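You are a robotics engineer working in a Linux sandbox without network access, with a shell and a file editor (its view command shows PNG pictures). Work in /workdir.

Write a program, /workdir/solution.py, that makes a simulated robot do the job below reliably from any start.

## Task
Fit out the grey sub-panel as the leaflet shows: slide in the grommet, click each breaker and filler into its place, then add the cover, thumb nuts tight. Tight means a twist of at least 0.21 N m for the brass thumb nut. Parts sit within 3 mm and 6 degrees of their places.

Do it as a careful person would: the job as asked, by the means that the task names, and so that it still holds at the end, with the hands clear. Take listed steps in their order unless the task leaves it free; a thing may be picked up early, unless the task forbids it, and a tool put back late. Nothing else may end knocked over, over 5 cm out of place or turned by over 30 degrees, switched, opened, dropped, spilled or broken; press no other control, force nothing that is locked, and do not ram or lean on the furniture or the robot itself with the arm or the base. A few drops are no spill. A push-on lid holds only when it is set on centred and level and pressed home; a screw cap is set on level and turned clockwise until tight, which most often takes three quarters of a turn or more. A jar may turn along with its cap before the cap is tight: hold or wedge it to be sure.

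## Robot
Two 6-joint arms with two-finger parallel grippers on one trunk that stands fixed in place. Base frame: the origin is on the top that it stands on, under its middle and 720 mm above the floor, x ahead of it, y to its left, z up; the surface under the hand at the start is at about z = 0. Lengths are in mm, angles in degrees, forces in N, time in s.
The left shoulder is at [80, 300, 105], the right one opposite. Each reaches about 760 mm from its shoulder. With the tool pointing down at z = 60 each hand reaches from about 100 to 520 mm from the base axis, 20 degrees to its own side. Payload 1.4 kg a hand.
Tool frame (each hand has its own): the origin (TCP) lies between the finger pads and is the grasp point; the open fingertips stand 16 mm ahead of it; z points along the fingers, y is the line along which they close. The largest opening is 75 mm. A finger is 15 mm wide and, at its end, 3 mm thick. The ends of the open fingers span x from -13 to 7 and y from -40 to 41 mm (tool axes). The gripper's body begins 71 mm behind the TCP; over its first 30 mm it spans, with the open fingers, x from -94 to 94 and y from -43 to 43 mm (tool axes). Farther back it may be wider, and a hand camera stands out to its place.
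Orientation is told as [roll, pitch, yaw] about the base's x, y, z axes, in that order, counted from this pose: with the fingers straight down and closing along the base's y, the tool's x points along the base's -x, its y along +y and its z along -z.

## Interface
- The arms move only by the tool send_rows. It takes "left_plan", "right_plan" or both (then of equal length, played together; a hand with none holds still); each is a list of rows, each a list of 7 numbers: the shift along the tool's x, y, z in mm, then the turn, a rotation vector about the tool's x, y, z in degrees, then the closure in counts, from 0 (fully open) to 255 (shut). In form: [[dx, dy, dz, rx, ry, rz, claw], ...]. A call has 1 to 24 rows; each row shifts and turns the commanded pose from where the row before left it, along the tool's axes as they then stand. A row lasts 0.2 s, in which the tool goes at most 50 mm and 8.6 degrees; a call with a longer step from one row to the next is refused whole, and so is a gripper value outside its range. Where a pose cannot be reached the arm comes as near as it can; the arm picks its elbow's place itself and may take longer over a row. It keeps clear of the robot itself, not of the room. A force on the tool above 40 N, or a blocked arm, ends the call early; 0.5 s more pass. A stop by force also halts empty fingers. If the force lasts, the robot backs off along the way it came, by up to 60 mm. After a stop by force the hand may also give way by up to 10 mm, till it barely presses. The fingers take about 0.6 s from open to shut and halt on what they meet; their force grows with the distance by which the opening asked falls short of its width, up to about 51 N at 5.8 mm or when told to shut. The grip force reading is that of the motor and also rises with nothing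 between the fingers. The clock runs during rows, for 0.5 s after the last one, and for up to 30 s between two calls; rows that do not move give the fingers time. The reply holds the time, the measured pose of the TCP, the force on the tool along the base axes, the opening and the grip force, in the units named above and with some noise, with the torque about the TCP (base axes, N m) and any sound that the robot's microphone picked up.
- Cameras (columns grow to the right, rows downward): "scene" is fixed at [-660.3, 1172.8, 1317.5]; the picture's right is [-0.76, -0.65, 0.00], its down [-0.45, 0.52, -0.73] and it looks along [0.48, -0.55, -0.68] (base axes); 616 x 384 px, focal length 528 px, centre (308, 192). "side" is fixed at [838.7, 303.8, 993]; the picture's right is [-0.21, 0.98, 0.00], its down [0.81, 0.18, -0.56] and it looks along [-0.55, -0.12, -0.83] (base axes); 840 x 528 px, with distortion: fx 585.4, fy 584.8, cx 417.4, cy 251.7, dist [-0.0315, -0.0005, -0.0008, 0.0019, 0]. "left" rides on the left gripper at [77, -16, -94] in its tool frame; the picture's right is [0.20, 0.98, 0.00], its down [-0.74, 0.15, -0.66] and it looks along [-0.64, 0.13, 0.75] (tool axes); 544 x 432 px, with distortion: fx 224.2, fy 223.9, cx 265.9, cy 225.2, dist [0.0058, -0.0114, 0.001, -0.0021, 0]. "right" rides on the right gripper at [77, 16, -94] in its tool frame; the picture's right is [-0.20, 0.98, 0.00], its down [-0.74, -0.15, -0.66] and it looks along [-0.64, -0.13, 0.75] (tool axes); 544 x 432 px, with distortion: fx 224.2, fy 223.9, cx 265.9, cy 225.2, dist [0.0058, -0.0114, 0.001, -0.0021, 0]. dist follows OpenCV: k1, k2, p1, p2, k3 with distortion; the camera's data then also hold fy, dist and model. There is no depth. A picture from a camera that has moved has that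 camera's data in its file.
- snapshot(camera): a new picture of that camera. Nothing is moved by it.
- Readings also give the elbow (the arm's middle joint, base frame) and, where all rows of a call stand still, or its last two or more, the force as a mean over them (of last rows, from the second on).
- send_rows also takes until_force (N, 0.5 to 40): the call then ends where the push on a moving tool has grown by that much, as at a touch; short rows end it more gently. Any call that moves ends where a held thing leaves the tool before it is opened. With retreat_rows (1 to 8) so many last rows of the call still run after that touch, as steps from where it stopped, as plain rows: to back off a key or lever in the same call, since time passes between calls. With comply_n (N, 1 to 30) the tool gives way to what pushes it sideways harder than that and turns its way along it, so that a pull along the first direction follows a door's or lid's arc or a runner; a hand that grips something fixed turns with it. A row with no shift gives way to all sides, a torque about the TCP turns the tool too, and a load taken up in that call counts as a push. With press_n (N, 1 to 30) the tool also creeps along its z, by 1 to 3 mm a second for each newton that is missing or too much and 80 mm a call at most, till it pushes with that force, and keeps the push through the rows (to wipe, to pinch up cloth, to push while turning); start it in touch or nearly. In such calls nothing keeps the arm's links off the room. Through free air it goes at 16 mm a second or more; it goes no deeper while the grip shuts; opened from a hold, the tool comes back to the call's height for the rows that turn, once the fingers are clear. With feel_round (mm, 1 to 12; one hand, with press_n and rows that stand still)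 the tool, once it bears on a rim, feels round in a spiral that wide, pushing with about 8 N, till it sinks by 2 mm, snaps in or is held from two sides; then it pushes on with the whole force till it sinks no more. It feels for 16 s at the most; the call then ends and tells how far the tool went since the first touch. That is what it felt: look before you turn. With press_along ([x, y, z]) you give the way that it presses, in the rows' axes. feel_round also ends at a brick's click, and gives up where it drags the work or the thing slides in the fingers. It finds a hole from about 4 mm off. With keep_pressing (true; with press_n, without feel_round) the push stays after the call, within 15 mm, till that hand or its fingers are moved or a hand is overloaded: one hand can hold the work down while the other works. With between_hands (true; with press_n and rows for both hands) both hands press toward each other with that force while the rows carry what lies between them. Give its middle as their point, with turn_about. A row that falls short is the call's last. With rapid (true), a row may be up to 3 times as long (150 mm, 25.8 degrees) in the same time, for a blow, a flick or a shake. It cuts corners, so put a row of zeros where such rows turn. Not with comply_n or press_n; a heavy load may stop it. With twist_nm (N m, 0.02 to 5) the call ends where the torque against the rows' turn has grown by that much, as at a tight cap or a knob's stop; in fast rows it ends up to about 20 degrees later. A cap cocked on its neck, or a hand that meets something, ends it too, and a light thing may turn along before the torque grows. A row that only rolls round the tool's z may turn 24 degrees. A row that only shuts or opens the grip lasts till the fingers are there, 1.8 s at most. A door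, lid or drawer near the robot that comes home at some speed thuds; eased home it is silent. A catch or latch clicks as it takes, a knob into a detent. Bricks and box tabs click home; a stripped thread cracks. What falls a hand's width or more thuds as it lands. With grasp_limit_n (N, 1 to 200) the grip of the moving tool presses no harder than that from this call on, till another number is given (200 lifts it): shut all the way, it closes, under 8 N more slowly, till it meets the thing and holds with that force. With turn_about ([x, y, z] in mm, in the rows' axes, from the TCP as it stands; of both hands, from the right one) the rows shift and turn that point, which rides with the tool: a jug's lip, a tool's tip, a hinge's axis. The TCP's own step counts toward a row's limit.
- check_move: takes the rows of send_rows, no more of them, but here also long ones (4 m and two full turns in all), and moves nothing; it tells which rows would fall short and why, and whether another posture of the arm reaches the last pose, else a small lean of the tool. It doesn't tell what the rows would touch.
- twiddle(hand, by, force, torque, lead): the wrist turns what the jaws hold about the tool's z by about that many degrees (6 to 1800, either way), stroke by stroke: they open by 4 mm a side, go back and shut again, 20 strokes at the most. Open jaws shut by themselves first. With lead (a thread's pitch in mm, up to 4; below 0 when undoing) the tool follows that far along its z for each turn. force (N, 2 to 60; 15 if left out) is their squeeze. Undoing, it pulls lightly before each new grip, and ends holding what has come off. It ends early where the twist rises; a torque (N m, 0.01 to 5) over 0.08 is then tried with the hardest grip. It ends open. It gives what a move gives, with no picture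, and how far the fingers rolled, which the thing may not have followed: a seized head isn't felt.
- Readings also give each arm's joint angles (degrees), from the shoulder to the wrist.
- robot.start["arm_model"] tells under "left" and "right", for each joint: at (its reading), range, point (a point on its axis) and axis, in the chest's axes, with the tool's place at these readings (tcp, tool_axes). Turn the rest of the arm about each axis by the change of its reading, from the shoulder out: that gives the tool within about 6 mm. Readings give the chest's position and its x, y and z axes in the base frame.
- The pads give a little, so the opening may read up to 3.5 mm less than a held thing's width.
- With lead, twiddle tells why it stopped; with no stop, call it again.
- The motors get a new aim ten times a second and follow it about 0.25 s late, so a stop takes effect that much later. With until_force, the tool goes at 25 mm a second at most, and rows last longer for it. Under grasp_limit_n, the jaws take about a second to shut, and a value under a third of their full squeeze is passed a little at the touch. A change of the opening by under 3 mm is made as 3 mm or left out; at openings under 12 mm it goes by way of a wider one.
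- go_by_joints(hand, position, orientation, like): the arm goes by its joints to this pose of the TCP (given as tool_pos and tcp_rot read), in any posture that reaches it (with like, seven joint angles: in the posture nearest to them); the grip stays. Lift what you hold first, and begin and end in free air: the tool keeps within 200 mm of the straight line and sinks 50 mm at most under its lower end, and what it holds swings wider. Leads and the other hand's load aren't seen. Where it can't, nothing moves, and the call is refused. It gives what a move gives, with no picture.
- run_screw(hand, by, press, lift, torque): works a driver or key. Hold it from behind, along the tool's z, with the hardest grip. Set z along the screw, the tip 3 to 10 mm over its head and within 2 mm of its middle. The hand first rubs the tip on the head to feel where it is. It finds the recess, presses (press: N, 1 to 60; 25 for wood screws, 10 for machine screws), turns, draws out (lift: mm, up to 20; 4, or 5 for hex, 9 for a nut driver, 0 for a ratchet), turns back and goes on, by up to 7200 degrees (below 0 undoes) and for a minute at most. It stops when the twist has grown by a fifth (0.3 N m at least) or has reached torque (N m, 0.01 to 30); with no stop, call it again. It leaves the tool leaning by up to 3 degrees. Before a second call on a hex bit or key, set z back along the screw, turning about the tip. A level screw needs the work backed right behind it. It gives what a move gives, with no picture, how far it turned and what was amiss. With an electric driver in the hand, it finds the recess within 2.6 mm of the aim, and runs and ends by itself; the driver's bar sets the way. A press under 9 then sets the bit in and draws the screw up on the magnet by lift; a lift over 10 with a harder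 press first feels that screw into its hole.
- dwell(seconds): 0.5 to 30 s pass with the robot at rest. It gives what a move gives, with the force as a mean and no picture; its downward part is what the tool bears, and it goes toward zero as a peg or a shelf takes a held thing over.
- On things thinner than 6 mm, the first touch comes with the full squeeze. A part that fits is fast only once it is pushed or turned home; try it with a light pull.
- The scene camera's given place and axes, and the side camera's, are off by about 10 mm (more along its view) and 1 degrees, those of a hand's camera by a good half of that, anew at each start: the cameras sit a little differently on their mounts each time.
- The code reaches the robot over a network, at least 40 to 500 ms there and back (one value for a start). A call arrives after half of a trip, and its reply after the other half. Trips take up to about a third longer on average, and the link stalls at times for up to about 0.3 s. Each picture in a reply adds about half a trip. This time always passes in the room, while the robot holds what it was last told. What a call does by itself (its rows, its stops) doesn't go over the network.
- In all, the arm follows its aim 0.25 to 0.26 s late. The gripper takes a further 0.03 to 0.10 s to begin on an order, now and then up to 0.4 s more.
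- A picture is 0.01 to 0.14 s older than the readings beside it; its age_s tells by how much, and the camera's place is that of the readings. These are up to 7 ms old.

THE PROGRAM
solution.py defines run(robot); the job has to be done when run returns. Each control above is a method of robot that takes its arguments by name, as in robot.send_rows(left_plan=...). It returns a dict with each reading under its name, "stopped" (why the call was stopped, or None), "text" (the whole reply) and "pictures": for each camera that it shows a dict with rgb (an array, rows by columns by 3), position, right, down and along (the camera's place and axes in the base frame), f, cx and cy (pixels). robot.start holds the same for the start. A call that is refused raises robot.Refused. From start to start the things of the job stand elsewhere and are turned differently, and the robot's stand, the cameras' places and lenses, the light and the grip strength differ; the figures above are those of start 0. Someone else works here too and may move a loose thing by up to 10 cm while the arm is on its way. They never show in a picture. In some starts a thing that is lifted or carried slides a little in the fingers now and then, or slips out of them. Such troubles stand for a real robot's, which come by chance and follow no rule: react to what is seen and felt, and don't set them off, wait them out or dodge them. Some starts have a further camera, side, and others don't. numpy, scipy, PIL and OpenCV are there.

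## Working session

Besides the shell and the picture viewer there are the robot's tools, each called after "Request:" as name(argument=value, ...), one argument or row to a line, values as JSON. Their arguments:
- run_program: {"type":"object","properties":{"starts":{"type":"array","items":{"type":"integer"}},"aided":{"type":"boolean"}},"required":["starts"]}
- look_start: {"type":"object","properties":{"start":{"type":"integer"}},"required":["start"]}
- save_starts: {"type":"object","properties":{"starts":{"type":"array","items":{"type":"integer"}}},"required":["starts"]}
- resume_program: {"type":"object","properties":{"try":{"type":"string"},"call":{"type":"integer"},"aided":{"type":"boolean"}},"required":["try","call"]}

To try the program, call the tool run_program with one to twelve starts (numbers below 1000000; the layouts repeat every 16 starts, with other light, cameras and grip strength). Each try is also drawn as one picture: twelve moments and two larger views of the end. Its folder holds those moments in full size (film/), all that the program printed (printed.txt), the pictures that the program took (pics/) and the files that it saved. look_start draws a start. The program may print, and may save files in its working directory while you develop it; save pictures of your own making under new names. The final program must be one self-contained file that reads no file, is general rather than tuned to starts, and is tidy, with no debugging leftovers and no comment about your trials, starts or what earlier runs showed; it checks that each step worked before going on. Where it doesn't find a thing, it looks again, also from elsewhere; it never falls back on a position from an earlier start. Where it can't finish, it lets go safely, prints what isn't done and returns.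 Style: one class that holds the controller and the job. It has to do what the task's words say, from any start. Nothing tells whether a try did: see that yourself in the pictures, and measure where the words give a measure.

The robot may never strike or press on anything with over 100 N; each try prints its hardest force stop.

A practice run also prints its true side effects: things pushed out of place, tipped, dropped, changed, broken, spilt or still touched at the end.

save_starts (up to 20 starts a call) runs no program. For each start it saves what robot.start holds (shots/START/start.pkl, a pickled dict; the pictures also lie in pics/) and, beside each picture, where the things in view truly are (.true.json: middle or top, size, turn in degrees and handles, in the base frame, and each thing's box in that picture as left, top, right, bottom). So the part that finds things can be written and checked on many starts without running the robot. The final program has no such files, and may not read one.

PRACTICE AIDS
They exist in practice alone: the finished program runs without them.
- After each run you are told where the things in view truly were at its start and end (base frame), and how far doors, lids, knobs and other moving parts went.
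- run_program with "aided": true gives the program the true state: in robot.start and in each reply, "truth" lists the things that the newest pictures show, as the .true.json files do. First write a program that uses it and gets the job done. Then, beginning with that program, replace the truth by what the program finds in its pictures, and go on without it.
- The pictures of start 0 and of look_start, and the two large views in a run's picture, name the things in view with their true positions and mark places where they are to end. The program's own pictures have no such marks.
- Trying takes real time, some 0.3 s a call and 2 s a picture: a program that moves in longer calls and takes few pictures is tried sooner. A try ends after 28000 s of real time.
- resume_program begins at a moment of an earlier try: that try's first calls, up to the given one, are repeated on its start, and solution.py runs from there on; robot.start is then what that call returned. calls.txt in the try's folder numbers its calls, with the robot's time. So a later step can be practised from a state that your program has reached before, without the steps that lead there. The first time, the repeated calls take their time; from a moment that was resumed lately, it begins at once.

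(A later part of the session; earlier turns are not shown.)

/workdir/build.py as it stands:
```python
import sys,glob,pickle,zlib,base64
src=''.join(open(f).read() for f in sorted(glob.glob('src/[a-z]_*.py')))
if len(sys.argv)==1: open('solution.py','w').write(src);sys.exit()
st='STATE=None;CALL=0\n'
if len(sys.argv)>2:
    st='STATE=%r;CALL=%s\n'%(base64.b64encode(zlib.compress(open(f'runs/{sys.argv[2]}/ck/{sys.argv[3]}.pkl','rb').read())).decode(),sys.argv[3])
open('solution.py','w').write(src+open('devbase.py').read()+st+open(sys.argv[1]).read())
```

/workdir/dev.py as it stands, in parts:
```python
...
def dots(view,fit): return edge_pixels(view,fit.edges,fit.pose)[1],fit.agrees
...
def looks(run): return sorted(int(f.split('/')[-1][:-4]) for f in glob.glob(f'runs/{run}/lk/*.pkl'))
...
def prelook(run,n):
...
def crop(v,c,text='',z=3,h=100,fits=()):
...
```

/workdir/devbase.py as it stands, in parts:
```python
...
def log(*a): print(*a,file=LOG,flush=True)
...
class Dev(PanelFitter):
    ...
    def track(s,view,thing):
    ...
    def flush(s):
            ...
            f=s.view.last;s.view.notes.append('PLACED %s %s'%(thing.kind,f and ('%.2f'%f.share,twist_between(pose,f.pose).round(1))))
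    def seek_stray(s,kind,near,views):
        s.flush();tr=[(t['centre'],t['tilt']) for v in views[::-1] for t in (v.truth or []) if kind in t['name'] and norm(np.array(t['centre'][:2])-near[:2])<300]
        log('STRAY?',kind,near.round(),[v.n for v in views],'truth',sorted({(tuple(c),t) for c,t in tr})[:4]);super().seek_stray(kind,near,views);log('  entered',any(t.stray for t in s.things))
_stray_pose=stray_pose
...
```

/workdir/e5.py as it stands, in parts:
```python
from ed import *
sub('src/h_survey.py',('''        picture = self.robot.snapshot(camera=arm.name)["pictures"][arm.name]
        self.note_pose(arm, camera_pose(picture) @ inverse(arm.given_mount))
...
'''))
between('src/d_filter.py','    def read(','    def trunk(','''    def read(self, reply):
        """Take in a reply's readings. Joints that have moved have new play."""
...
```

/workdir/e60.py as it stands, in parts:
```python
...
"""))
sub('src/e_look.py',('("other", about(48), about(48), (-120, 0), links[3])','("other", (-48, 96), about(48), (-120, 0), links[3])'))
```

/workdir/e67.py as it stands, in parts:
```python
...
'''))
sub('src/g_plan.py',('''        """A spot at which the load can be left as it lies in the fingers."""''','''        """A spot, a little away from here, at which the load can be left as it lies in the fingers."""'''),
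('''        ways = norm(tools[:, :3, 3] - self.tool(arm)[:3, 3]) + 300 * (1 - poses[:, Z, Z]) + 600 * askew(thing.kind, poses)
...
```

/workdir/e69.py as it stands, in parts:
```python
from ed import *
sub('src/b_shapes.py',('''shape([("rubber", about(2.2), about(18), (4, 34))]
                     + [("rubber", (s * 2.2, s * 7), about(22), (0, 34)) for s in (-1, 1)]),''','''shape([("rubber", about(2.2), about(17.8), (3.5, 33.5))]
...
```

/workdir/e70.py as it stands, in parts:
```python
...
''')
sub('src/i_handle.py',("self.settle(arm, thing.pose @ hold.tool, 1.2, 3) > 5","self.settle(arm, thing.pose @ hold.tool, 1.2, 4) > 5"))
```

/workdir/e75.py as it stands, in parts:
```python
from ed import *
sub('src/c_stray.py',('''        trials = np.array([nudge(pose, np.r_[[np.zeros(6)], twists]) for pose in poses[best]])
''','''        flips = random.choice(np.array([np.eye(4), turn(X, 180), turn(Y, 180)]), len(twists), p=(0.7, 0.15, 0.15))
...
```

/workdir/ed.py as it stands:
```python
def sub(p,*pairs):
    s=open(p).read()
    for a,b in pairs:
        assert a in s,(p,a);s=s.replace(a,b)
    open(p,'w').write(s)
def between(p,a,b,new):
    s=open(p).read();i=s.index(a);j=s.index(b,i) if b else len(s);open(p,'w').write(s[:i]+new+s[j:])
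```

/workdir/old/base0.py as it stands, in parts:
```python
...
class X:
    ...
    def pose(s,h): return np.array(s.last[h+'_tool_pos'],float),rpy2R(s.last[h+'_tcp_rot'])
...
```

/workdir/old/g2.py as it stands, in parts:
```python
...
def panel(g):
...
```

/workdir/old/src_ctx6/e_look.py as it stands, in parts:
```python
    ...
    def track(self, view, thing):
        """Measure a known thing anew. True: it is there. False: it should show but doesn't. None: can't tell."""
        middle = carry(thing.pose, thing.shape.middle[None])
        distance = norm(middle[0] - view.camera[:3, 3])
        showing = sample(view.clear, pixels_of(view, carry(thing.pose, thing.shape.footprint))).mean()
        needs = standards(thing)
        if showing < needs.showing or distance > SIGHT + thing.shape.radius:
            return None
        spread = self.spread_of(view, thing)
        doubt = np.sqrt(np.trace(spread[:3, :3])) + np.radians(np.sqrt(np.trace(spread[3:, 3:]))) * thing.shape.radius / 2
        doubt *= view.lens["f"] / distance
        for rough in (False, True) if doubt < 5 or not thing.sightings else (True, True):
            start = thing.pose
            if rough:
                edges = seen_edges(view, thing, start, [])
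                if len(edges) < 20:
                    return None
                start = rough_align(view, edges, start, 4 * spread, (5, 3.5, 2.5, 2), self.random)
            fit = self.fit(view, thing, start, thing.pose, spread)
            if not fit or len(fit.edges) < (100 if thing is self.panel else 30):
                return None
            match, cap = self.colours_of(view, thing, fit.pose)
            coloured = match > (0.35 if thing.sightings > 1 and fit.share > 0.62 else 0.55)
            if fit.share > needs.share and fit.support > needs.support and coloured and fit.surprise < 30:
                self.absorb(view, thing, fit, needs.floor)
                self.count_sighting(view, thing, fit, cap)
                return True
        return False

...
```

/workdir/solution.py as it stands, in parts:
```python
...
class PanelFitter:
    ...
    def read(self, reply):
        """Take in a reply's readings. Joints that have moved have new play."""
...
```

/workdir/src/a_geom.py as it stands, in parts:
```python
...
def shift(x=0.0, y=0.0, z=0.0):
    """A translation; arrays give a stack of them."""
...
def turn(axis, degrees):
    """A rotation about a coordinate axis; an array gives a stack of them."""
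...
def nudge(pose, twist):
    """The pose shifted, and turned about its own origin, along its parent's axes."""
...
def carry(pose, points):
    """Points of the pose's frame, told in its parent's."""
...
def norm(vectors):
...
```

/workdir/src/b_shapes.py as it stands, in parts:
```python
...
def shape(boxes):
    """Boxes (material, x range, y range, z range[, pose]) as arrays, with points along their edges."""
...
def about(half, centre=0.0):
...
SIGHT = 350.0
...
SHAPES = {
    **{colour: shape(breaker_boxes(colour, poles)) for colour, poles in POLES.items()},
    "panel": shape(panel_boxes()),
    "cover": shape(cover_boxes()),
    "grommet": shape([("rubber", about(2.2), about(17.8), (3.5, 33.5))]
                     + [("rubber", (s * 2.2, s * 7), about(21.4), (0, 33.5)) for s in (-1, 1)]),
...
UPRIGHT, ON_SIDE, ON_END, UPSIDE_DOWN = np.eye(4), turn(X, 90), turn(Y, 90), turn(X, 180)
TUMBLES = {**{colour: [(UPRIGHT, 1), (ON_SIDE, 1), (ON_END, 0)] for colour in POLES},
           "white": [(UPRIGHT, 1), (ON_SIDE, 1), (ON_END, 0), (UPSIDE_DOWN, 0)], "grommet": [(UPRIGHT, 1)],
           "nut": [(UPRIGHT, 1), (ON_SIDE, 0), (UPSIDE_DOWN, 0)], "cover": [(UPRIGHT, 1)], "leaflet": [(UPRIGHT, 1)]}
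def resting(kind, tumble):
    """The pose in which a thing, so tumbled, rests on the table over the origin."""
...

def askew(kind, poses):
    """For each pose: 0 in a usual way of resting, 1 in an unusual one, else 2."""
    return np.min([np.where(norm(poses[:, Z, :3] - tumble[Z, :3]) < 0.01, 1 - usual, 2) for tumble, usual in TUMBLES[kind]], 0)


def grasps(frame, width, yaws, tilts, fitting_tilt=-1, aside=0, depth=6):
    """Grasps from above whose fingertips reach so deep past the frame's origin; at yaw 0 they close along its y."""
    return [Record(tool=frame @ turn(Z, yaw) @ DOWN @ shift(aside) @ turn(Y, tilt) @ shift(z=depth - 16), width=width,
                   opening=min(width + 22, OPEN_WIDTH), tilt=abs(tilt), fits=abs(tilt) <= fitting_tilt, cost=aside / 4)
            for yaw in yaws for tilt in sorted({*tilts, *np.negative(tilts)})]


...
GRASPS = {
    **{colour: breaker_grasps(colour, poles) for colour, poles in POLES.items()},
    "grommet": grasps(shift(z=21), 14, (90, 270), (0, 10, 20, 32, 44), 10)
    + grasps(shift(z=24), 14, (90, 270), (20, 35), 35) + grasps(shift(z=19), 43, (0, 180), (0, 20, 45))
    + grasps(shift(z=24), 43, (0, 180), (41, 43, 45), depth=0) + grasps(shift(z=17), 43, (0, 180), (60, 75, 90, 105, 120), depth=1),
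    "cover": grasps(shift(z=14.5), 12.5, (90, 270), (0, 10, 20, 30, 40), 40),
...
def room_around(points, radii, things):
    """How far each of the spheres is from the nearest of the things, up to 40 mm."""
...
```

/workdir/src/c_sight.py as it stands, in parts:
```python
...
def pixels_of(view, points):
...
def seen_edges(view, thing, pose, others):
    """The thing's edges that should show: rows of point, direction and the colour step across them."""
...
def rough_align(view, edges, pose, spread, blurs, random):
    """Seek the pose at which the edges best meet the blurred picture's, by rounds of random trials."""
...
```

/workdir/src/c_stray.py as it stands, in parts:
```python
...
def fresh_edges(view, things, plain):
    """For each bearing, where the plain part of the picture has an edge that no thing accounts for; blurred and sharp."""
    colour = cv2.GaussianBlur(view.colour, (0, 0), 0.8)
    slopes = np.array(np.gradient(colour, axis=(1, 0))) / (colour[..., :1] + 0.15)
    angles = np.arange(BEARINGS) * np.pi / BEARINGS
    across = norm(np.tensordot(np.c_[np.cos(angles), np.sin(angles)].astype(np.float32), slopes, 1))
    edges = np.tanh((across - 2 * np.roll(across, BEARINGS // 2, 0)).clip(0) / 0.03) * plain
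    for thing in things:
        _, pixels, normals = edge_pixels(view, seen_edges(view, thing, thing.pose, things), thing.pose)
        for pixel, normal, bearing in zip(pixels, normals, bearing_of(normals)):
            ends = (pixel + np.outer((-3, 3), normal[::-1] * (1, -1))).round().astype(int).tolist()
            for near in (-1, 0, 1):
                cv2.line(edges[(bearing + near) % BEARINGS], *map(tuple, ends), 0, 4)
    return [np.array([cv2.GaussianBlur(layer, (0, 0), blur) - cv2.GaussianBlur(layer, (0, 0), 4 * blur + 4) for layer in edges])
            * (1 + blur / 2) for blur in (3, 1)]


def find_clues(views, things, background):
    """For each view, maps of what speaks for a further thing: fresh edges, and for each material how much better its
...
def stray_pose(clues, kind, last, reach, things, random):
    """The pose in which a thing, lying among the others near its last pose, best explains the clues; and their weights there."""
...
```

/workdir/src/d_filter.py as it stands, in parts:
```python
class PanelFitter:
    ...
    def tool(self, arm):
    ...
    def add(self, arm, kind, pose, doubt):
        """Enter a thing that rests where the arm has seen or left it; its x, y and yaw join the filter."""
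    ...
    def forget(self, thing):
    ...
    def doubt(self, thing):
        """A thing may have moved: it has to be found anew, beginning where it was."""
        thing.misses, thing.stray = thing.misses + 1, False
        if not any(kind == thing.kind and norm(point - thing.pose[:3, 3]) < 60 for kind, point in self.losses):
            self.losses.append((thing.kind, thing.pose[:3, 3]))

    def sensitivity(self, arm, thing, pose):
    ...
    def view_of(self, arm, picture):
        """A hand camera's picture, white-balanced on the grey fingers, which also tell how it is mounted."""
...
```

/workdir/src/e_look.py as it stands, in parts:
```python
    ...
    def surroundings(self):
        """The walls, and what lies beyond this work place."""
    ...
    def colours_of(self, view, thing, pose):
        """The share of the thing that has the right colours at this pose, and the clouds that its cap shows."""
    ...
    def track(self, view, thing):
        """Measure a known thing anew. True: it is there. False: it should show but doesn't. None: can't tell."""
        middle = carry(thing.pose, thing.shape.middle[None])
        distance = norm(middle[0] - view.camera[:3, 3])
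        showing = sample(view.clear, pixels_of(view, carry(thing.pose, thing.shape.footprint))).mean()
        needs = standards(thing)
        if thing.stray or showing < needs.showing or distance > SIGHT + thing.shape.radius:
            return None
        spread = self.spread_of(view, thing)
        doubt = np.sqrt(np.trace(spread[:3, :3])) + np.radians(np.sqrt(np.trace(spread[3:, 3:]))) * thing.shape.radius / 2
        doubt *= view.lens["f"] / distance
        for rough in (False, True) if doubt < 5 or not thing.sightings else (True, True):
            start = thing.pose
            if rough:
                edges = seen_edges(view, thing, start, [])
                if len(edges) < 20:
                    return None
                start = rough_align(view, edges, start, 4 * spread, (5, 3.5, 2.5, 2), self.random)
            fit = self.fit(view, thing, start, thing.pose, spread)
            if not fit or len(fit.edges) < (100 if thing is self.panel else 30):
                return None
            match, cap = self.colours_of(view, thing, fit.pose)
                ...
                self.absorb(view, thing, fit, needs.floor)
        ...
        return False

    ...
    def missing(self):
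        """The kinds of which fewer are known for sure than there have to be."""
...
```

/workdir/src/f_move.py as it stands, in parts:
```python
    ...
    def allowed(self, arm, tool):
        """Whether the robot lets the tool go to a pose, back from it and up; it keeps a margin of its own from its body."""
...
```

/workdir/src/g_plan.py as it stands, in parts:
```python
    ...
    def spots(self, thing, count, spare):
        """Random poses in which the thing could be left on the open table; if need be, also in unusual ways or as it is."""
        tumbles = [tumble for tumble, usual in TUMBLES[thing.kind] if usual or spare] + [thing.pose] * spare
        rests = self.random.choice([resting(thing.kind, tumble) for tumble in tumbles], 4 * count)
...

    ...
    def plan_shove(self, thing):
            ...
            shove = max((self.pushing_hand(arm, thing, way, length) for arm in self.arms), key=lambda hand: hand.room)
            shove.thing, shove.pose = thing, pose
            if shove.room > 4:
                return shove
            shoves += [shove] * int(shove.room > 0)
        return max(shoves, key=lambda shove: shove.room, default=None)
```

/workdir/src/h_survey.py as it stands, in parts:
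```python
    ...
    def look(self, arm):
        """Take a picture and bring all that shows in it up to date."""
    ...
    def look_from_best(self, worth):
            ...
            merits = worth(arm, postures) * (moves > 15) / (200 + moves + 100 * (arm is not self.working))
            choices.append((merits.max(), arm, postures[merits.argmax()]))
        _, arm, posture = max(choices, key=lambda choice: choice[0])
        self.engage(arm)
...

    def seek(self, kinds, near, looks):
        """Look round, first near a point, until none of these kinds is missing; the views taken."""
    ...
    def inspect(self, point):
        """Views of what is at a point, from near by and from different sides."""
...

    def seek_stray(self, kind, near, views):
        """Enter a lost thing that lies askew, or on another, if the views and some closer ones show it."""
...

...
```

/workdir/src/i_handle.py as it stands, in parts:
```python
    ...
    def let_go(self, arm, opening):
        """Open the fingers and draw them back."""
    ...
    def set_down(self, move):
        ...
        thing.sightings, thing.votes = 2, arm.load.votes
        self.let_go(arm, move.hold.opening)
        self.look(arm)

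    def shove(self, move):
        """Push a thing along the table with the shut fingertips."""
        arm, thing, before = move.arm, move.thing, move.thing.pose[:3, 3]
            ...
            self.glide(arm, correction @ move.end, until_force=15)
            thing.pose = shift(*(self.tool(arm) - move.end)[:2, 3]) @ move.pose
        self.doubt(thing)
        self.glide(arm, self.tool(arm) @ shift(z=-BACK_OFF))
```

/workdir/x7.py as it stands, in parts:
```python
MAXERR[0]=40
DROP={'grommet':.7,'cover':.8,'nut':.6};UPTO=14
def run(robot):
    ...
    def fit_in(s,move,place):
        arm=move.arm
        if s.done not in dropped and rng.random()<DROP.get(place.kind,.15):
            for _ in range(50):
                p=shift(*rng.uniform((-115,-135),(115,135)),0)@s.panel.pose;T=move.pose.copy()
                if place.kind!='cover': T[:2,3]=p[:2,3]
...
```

```bash
cd /workdir; export OMP_NUM_THREADS=1 OPENBLAS_NUM_THREADS=1; cat > e76.py <<'E'
from ed import *
sub('src/b_shapes.py',('''def askew(kind, poses):''','''def flattened(pose):
    """The pose, turned to lie flat on a face if it is within 20 degrees of that."""
    up = np.round(0.53 * pose[Z, :3])
    return nudge(pose, (0, 0, 0, *np.degrees(Rotation.align_vectors((0, 0, 1), pose[:3, :3] @ up)[0].as_rotvec()))) if up.any() else pose


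def askew(kind, poses):'''))
sub('src/g_plan.py',("+ [thing.pose] * spare","+ [flattened(thing.pose)] * spare"),
('''            shove.thing, shove.pose = thing, pose
            if shove.room > 4:
                return shove
            shoves += [shove] * int(shove.room > 0)
''','''            shove.thing, shove.pose = thing, pose
            if shove.room > 0 and self.allowed(shove.arm, shove.start) and self.allowed(shove.arm, shove.end):
                shoves.append(shove)
            if shoves and shoves[-1].room > 4:
                break
'''))
sub('src/d_filter.py',('''        if not any(kind == thing.kind and norm(point - thing.pose[:3, 3]) < 60 for kind, point in self.losses):
            self.losses.append((thing.kind, thing.pose[:3, 3]))
''','''        self.losses = [(kind, pose) for kind, pose in self.losses if kind != thing.kind or norm((pose - thing.pose)[:3, 3]) > 60]
        self.losses.append((thing.kind, thing.pose))
'''))
sub('src/c_stray.py',('''    return [np.array([cv2.GaussianBlur(layer, (0, 0), blur) - cv2.GaussianBlur(layer, (0, 0), 4 * blur + 4) for layer in edges])
            * (1 + blur / 2) for blur in (3, 1)]''','''    return [np.float16([(cv2.GaussianBlur(layer, (0, 0), blur) - cv2.GaussianBlur(layer, (0, 0), 4 * blur + 4)) * (1 + blur / 2)
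                        for layer in edges]) for blur in (3, 1)]'''))
between('src/h_survey.py','    def seek_stray',None,'''    def seek_stray(self, kind, last, views):
        """Enter a lost thing that lies askew, or on another, if the views and some closer ones show it."""
        form, sure = SHAPES[kind], [thing for thing in self.things if thing.sightings > 1 and not thing.misses]
        clues = list(find_clues(views, sure, self.surroundings()))
        found = stray_pose(clues, kind, last, 300, sure, self.random)
        views = self.inspect(carry(found.pose, form.middle[None])[0]) if found.showing > 1 else []
        if kind not in self.missing() or not views:
            return
        clues += find_clues(views, sure, self.surroundings())
        found = stray_pose(clues, kind, found.pose, form.radius + 30, sure, self.random)
        if found.edges > max(1.5, 0.28 * found.showing) and abs(found.gap) < 6:
            outline = carry(found.pose, form.footprint)
            self.things = [thing for thing in self.things if thing.sightings > 1 and not thing.misses
                           or thing.kind != kind and room_around(outline, 0, [thing]).min() > 0]
            rest = shift(*outline.mean(0)[:2]) @ resting(kind, flattened(found.pose))
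            on_table = np.ptp(carry(rest, form.landmarks[:1]) - carry(found.pose, form.landmarks[:1])) < 0
            thing = self.add(self.working, kind, found.pose, (1, 1, 2))
            thing.sightings, thing.stray = 2, True

    def search(self, needed):
        """Find what has got lost, near where it was; the kind that is needed now, anywhere."""
        for kind, last in self.losses[::-1]:
            views = self.seek([kind], last[:3, 3], 8)
            if views and kind in self.missing():
                self.seek_stray(kind, last, views)
        self.seek([needed], None, 25)
        self.losses = [(kind, last) for kind, last in self.losses if kind in self.missing()]
''')
sub('src/h_survey.py',('''            on_table = np.ptp(carry(rest, form.landmarks[:1]) - carry(found.pose, form.landmarks[:1])) < 0
            thing = self.add(self.working, kind, found.pose, (1, 1, 2))
            thing.sightings, thing.stray = 2, True
''','''            on_table = np.abs(rest[Z, :3]).max() > 0.999 and (outline - carry(rest, form.footprint))[:, Z].mean() < 2.5
            thing = self.add(self.working, kind, rest if on_table else found.pose, (1, 1, 2))
            thing.sightings, thing.stray = 2, not on_table
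'''),('''            choices.append((merits.max(), arm, postures[merits.argmax()]))
''','''            choices += [(merits.max(), arm, postures[merits.argmax()])] if len(postures) else []
'''))
sub('src/i_handle.py',('''            thing.pose = shift(*(self.tool(arm) - move.end)[:2, 3]) @ move.pose
        self.doubt(thing)
''','''            thing.pose = shift(*(self.tool(arm) - move.end)[:2, 3]) @ move.pose
        self.covariance[thing.states, thing.states] += np.square((10, 10, 15))
        self.doubt(thing)
'''))
E
python3 e76.py; grep -n "def nudge" -A8 src/a_geom.py; grep -n "losses" src/*.py devbase.py dev.py
```

```text
37:def nudge(pose, twist):
38-    """The pose shifted, and turned about its own origin, along its parent's axes."""
39-    twist = np.asarray(twist, float)
40-    moved = shift(*(pose[:3, 3] + twist[..., :3]).T)
41-    moved[..., :3, :3] = Rotation.from_rotvec(twist[..., 3:], degrees=True).as_matrix() @ pose[:3, :3]
42-    return moved
43-
44-
45-def twist_between(start, end):
src/d_filter.py:16:        self.losses = []
src/d_filter.py:93:        self.losses = [(kind, pose) for kind, pose in self.losses if kind != thing.kind or norm((pose - thing.pose)[:3, 3]) > 60]
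src/d_filter.py:94:        self.losses.append((thing.kind, thing.pose))
src/f_move.py:14:        if self.losses:
src/h_survey.py:156:        for kind, last in self.losses[::-1]:
src/h_survey.py:161:        self.losses = [(kind, last) for kind, last in self.losses if kind in self.missing()]
devbase.py:85:    J=Dev.__new__(Dev);J.__dict__.update(pickle.loads(zlib.decompress(base64.b64decode(state))));J.robot=Spy(robot,n);J.troubles=(RuntimeError,ValueError,robot.Refused);J.__dict__.setdefault('losses',[]);J.read(robot.start)
dev.py:48:    J.__dict__.setdefault('losses',[])
```

```bash
cd /workdir; export OMP_NUM_THREADS=1 OPENBLAS_NUM_THREADS=1; cat > e77.py <<'E'
from ed import *
sub('src/h_survey.py',('''            rest = shift(*outline.mean(0)[:2]) @ resting(kind, flattened(found.pose))
            on_table = np.abs(rest[Z, :3]).max() > 0.999 and (outline - carry(rest, form.footprint))[:, Z].mean() < 2.5
            thing = self.add(self.working, kind, rest if on_table else found.pose, (1, 1, 2))
''','''            flat = flattened(found.pose @ shift(*form.middle)) @ shift(*-form.middle)
            height = carry(flat, form.corners)[:, Z].min()
            on_table = np.abs(flat[Z, :3]).max() > 0.999 and height < 2.5
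            thing = self.add(self.working, kind, shift(z=-height) @ flat if on_table else found.pose, (1, 1, 2))
'''))
sub('src/d_filter.py',('''        """A thing may have moved: it has to be found anew, beginning where it was."""
        thing.misses, thing.stray = thing.misses + 1, False
''','''        """A thing may have moved: it has to be found anew, beginning where it was. If it lay askew, it is sought as a stray."""
        thing.misses, thing.stray = thing.misses + 1, askew(thing.kind, thing.pose[None])[0] == 2
'''))
sub('devbase.py',("def seek_stray(s,kind,near,views):\n        s.flush();","def seek_stray(s,kind,last,views):\n        near=last[:3,3];n0=s.entered;s.flush();"),("super().seek_stray(kind,near,views);log('  entered',any(t.stray for t in s.things))","super().seek_stray(kind,last,views);log('  entered',[(t.number,t.stray) for t in s.things if t.kind==kind and t.number>n0])"),
("J.__dict__.setdefault('losses',[]);J.read","J.losses=[(k,shift(*p) if p.ndim==1 else p) for k,p in J.losses];J.read"))
sub('dev.py',("    J.__dict__.setdefault('losses',[])\n","    J.losses=[(k,shift(*p) if p.ndim==1 else p) for k,p in J.__dict__.get('losses',[])]\n"))
E
python3 e77.py; cat > t79.py <<'E'
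from t66 import *
for run,lo,hi,p in (('031_start112',92,330,(124.5,257.8,7,90,62)),('031_start113',326,420,None),('031_start115',105,200,None)):
  out=[]
  for n in [n for n in looks(run) if lo<=n<=hi]:
    J,arm,pic=prelook(run,n)
    tr=[t for t in J.truth or [] if 'grommet' in t['name'] and t['tilt']>80]
    if not tr or arm.load: continue
    J.things=[t for t in J.things if t.kind!='grommet'];v=J.view_of(arm,pic);J.track(v,J.panel)
    c=np.array(tr[0]['centre'])+{'031_start112':(7,0,0),'031_start113':(5,-5,0),'031_start115':(0,7,0)}[run];res=[]
    if c[2]>10: continue
    for yaw in (0,90):
        t=J.add(arm,'grommet',shift(c[0],c[1])@turn(Z,tr[0]['yaw']+yaw)@resting('grommet',ON_END),(3,3,4));t.sightings=2
        old=J.fit;last=[]
        def fit(*a,**k): f=old(*a,**k);last.append(f);return f
        J.fit=fit;r=J.track(v,t);J.fit=old
        res.append((last[-1].share,last[-1].support,r) if last and last[-1] else (0,0,None));J.forget(t)
    b=max(res,key=lambda r:r[0])
    if b[2] is not None: out.append('%d:%.2f/%.2f%s'%(n,b[0],b[1],'' if b[2] else '!'))
  print(run,*out)
E
python3 t79.py
```

```text
031_start112 94:0.59/0.18! 96:0.53/0.25 98:0.59/0.21 100:0.55/0.35 102:0.62/0.32 109:0.72/0.59 120:0.65/0.50 129:0.39/0.13! 132:0.50/0.19! 134:0.56/0.32 149:0.45/0.14! 152:0.79/0.29 169:0.39/0.15! 172:0.47/0.19! 174:0.57/0.45 190:0.37/0.13! 193:0.51/0.19! 195:0.61/0.27 198:0.51/0.30 206:0.57/0.35 208:0.85/0.51 226:0.46/0.23 234:0.71/0.34 236:0.72/0.36 238:0.68/0.32 240:0.67/0.47 242:0.60/0.41 244:0.47/0.18! 250:0.29/0.07! 252:0.66/0.33 254:0.68/0.36 256:0.56/0.17! 258:0.47/0.29 274:0.62/0.35 282:0.68/0.38 287:0.36/0.19! 290:0.55/0.28 298:0.43/0.19! 302:0.47/0.19! 310:0.42/0.20! 313:0.45/0.17! 321:0.57/0.20! 324:0.43/0.19!
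031_start113 326:0.52/0.35 328:0.55/0.44 330:0.78/0.57 332:0.32/0.16! 334:0.69/0.23 338:0.71/0.48 340:0.12/0.05! 342:0.53/0.36 344:0.57/0.39 346:0.66/0.45 348:0.56/0.45 350:0.70/0.57 354:0.22/0.04! 357:0.21/0.10! 369:0.50/0.24 371:0.78/0.46 374:0.77/0.68
031_start115 124:0.88/0.69 126:0.62/0.20! 131:0.49/0.11! 136:0.41/0.21! 143:0.33/0.15! 146:0.68/0.27 153:0.35/0.04! 156:0.62/0.24 161:0.55/0.20! 164:0.18/0.07!
```

```bash
cd /workdir; export OMP_NUM_THREADS=1 OPENBLAS_NUM_THREADS=1; cat > t80.py <<'E'
from t66 import *
ims=[]
for run,ns in (('031_start112',(129,250,298,94)),('031_start113',(332,340,354)),('031_start115',(143,153,164))):
  for n in ns:
    J,arm,pic=prelook(run,n)
    tr=[t for t in J.truth or [] if 'grommet' in t['name'] and t['tilt']>80]
    J.things=[t for t in J.things if t.kind!='grommet'];v=J.view_of(arm,pic);J.track(v,J.panel)
    c=np.array(tr[0]['centre'])+{'031_start112':(7,0,0),'031_start113':(5,-5,0),'031_start115':(0,7,0)}[run];res=[]
    for yaw in (0,90):
        t=J.add(arm,'grommet',shift(c[0],c[1])@turn(Z,tr[0]['yaw']+yaw)@resting('grommet',ON_END),(3,3,4));t.sightings=2
        old=J.fit;last=[]
        def fit(*a,**k): f=old(*a,**k);last.append(f);return f
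        J.fit=fit;r=J.track(v,t);J.fit=old;res+=last;J.forget(t)
    f=max(res,key=lambda f:f.share if f else 0);u=pixels_of(v,c[None])[0]
    ims.append(np.vstack([crop(v,u,'%d'%n,2,90),crop(v,u,'%.2f'%f.share,2,90,[dots(v,f)])]))
cv2.imwrite('v/a.png',np.vstack([np.hstack(ims[:5]),np.hstack(ims[5:])]))
E
python3 t80.py
```

```text
(no output)
```

View /workdir/v/a.png

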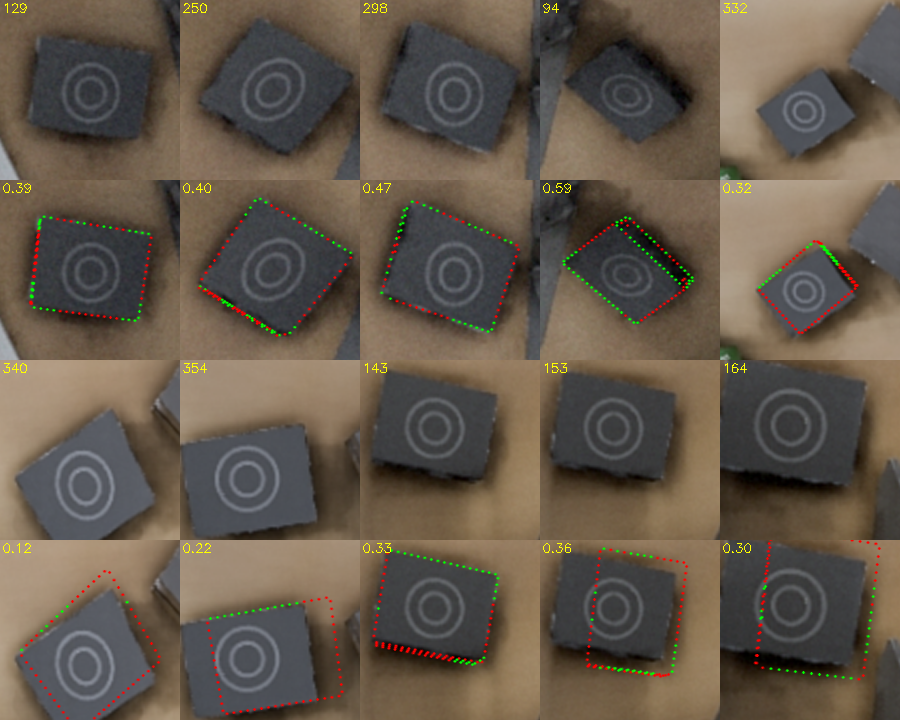

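```bash
cd /workdir; export OMP_NUM_THREADS=1 OPENBLAS_NUM_THREADS=1; cat > t81.py <<'E'
from t66 import *
data=[]
for run,ns in (('031_start112',(129,250,298,94,149,169,190,96,100,120,244,287)),('031_start113',(332,340,354,357,369,326,342)),('031_start115',(143,153,164,126,131,136))):
  for n in ns:
    J,arm,pic=prelook(run,n)
    tr=[t for t in J.truth or [] if 'grommet' in t['name'] and t['tilt']>80]
    J.things=[t for t in J.things if t.kind!='grommet'];v=J.view_of(arm,pic);J.track(v,J.panel)
    c=np.array(tr[0]['centre'])+{'031_start112':(7,0,0),'031_start113':(5,-5,0),'031_start115':(0,7,0)}[run];res=[]
    t=Record(shape=SHAPES['grommet'],kind='grommet');sp=np.diag(np.square([8,8,.5,.3,.3,4]))
    for yaw in (0,90)*2:
        p=shift(c[0],c[1])@turn(Z,tr[0]['yaw']+yaw)@resting('grommet',ON_END);p=rough_align(v,seen_edges(v,t,p,[]),p,sp,(5,3.5,2.5,2),J.random);res.append(J.fit(v,t,p,p,sp))
    data.append((J,v,max(res,key=lambda f:f.share if f else 0).pose))
print(tr[0]['size'])
for w,h,d in [(21.4,33.5,7),(21.7,33.5,7),(22,33.5,7),(21.1,33.5,7),(21.4,34.2,7),(21.4,35,7),(21.4,32.8,7),(21.8,34.3,7),(22.1,35,7),(21.4,33.5,7.5),(21.4,33.5,6.5)]:
    t=Record(kind='grommet',shape=shape([("rubber", about(2.2), about(17.8), (3.5, h))]+[("rubber", (s * 2.2, s * d), about(w), (0, h)) for s in (-1, 1)]))
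    fs=[J.fit(v,t,p@shift(7-d),p@shift(7-d),np.diag(np.square([2,2,.5,.2,.2,2]))) for J,v,p in data]
    sh=np.array([f.share for f in fs]);su=np.array([f.support for f in fs]);print(w,h,d,'%.2f %.2f pass %d'%(sh.mean(),su.mean(),((sh>.45)&(su>.21)).sum()),len(sh),[round(sh[i].mean(),2) for i in (slice(0,12),slice(12,19),slice(19,None))])
E
python3 t81.py
```

```text
[44.0, 14.0, 34.0]
21.4 33.5 7 0.51 0.22 pass 12 25 [np.float64(0.51), np.float64(0.53), np.float64(0.47)]
21.7 33.5 7 0.51 0.23 pass 12 25 [np.float64(0.52), np.float64(0.55), np.float64(0.46)]
22 33.5 7 0.51 0.23 pass 9 25 [np.float64(0.51), np.float64(0.57), np.float64(0.44)]
21.1 33.5 7 0.49 0.22 pass 13 25 [np.float64(0.5), np.float64(0.51), np.float64(0.48)]
21.4 34.2 7 0.48 0.22 pass 13 25 [np.float64(0.47), np.float64(0.5), np.float64(0.48)]
21.4 35 7 0.43 0.20 pass 8 25 [np.float64(0.45), np.float64(0.42), np.float64(0.42)]
21.4 32.8 7 0.48 0.22 pass 12 25 [np.float64(0.53), np.float64(0.44), np.float64(0.44)]
21.8 34.3 7 0.48 0.22 pass 8 25 [np.float64(0.46), np.float64(0.52), np.float64(0.47)]
22.1 35 7 0.44 0.20 pass 8 25 [np.float64(0.43), np.float64(0.47), np.float64(0.41)]
21.4 33.5 7.5 0.50 0.23 pass 12 25 [np.float64(0.5), np.float64(0.53), np.float64(0.46)]
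21.4 33.5 6.5 0.49 0.22 pass 11 25 [np.float64(0.5), np.float64(0.48), np.float64(0.46)]
```

```bash
cd /workdir; export OMP_NUM_THREADS=1 OPENBLAS_NUM_THREADS=1; cat > e78.py <<'E'
from ed import *
sub('src/d_filter.py',('''beginning where it was. If it lay askew, it is sought as a stray."""
        thing.misses, thing.stray = thing.misses + 1, askew(thing.kind, thing.pose[None])[0] == 2
''','''beginning where it was."""
        thing.misses += 1
'''))
between('src/b_shapes.py','def askew(kind, poses):','def grasps(','''def askew(kind, poses):
    """For each pose: 0 in a usual way of resting, 1 in an unusual one, else 2."""
    misfits = [(np.minimum(norm(poses[:, Z, :3] - tumble[Z, :3]), norm(poses[:, Z, :3] * (-1, -1, 1) - tumble[Z, :3])), usual)
               for tumble, usual in TUMBLES[kind]]
    return np.min([np.where(misfit < 0.01, 1 - usual, 2) for misfit, usual in misfits], 0)


''')
sub('src/b_shapes.py',('''def flattened(pose):''','''def is_flat(pose):
    return np.abs(pose[Z, :3]).max() > 0.9999


def flattened(pose):'''))
sub('src/h_survey.py',("np.abs(flat[Z, :3]).max() > 0.999 and height","is_flat(flat) and height"))
sub('src/e_look.py',('''        """Measure a known thing anew. True: it is there. False: it should show but doesn't. None: can't tell."""
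''','''        """Measure a known thing anew. True: it is there. False: it should show but doesn't. None: can't tell.

        One picture can't measure a thing that lies askew; it only shows if its colours are gone."""
'''),('''        if thing.stray or showing < needs.showing or distance > SIGHT + thing.shape.radius:
            return None
''','''        if showing < needs.showing or distance > SIGHT + thing.shape.radius:
            return None
        if thing.kind in GRASPS and askew(thing.kind, thing.pose[None])[0] == 2:
            return None if self.colours_of(view, thing, thing.pose)[0] > 0.4 else False
'''))
sub('src/i_handle.py',('''        self.let_go(arm, move.hold.opening)
        self.look(arm)
''','''        self.let_go(arm, move.hold.opening)
        if not is_flat(thing.pose):
            self.doubt(thing)
        self.look(arm)
'''))
E
python3 e78.py; python3 - <<'E'
from dev import *
for p in (turn(Z,30)@turn(X,-90),turn(Z,30)@turn(Y,-90),turn(X,10),turn(X,180)): print(askew('blue',p[None]),is_flat(p),is_flat(flattened(p)))
print(flattened(shift(1,2,3)@turn(Z,40)@turn(Y,80)))
E
for r in 112 113 114 116 117 118 122 124; do echo "$r: $(grep -A400 'DROP \(grommet\|cover\|nut\)' runs/031_start$r/log.txt | grep 'DROP \(grommet\|cover\|nut\)\|^CK.*tidy' | grep -A1 DROP | grep -v '^--' | awk '{printf "%s ", $2}')"; done
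```

```text
[0] True True
[1] True True
[2] False True
[2] True True
[[-0.   -0.64  0.77  1.  ]
 [-0.    0.77  0.64  2.  ]
 [-1.   -0.   -0.    3.  ]
 [ 0.    0.    0.    1.  ]]
112: grommet 76 
113: grommet 122 cover 1262 nut 1477 
114: grommet 88 cover 807 nut 1099 
116: cover 1000 nut 1768 
117: grommet 122 
118: grommet 84 cover 2003 
122: cover 878 nut 1394 
124: cover 1007 
```

```bash
cd /workdir; python3 - <<'E'
from ed import *
sub('x7.py',("MAXERR[0]=40","MAXERR[0]=14"),("DROP={'grommet':.7,'cover':.8,'nut':.6}","DROP={'grommet':.9,'cover':.85,'nut':.6}"),("DROP.get(place.kind,.15)","DROP.get(place.kind,.0)"),
("p=shift(*rng.uniform((-115,-135),(115,135)),0)@s.panel.pose;","p=shift(*rng.uniform((-115,-135),(115,135))*(2 if place.kind=='grommet' and rng.random()<.6 else 1),0)@s.panel.pose;"))
E
python3 build.py x7.py; python3 -c "import ast;ast.parse(open('solution.py').read())"; rm -rf runs/02[0-5]_*
```

```text
(no output)
```

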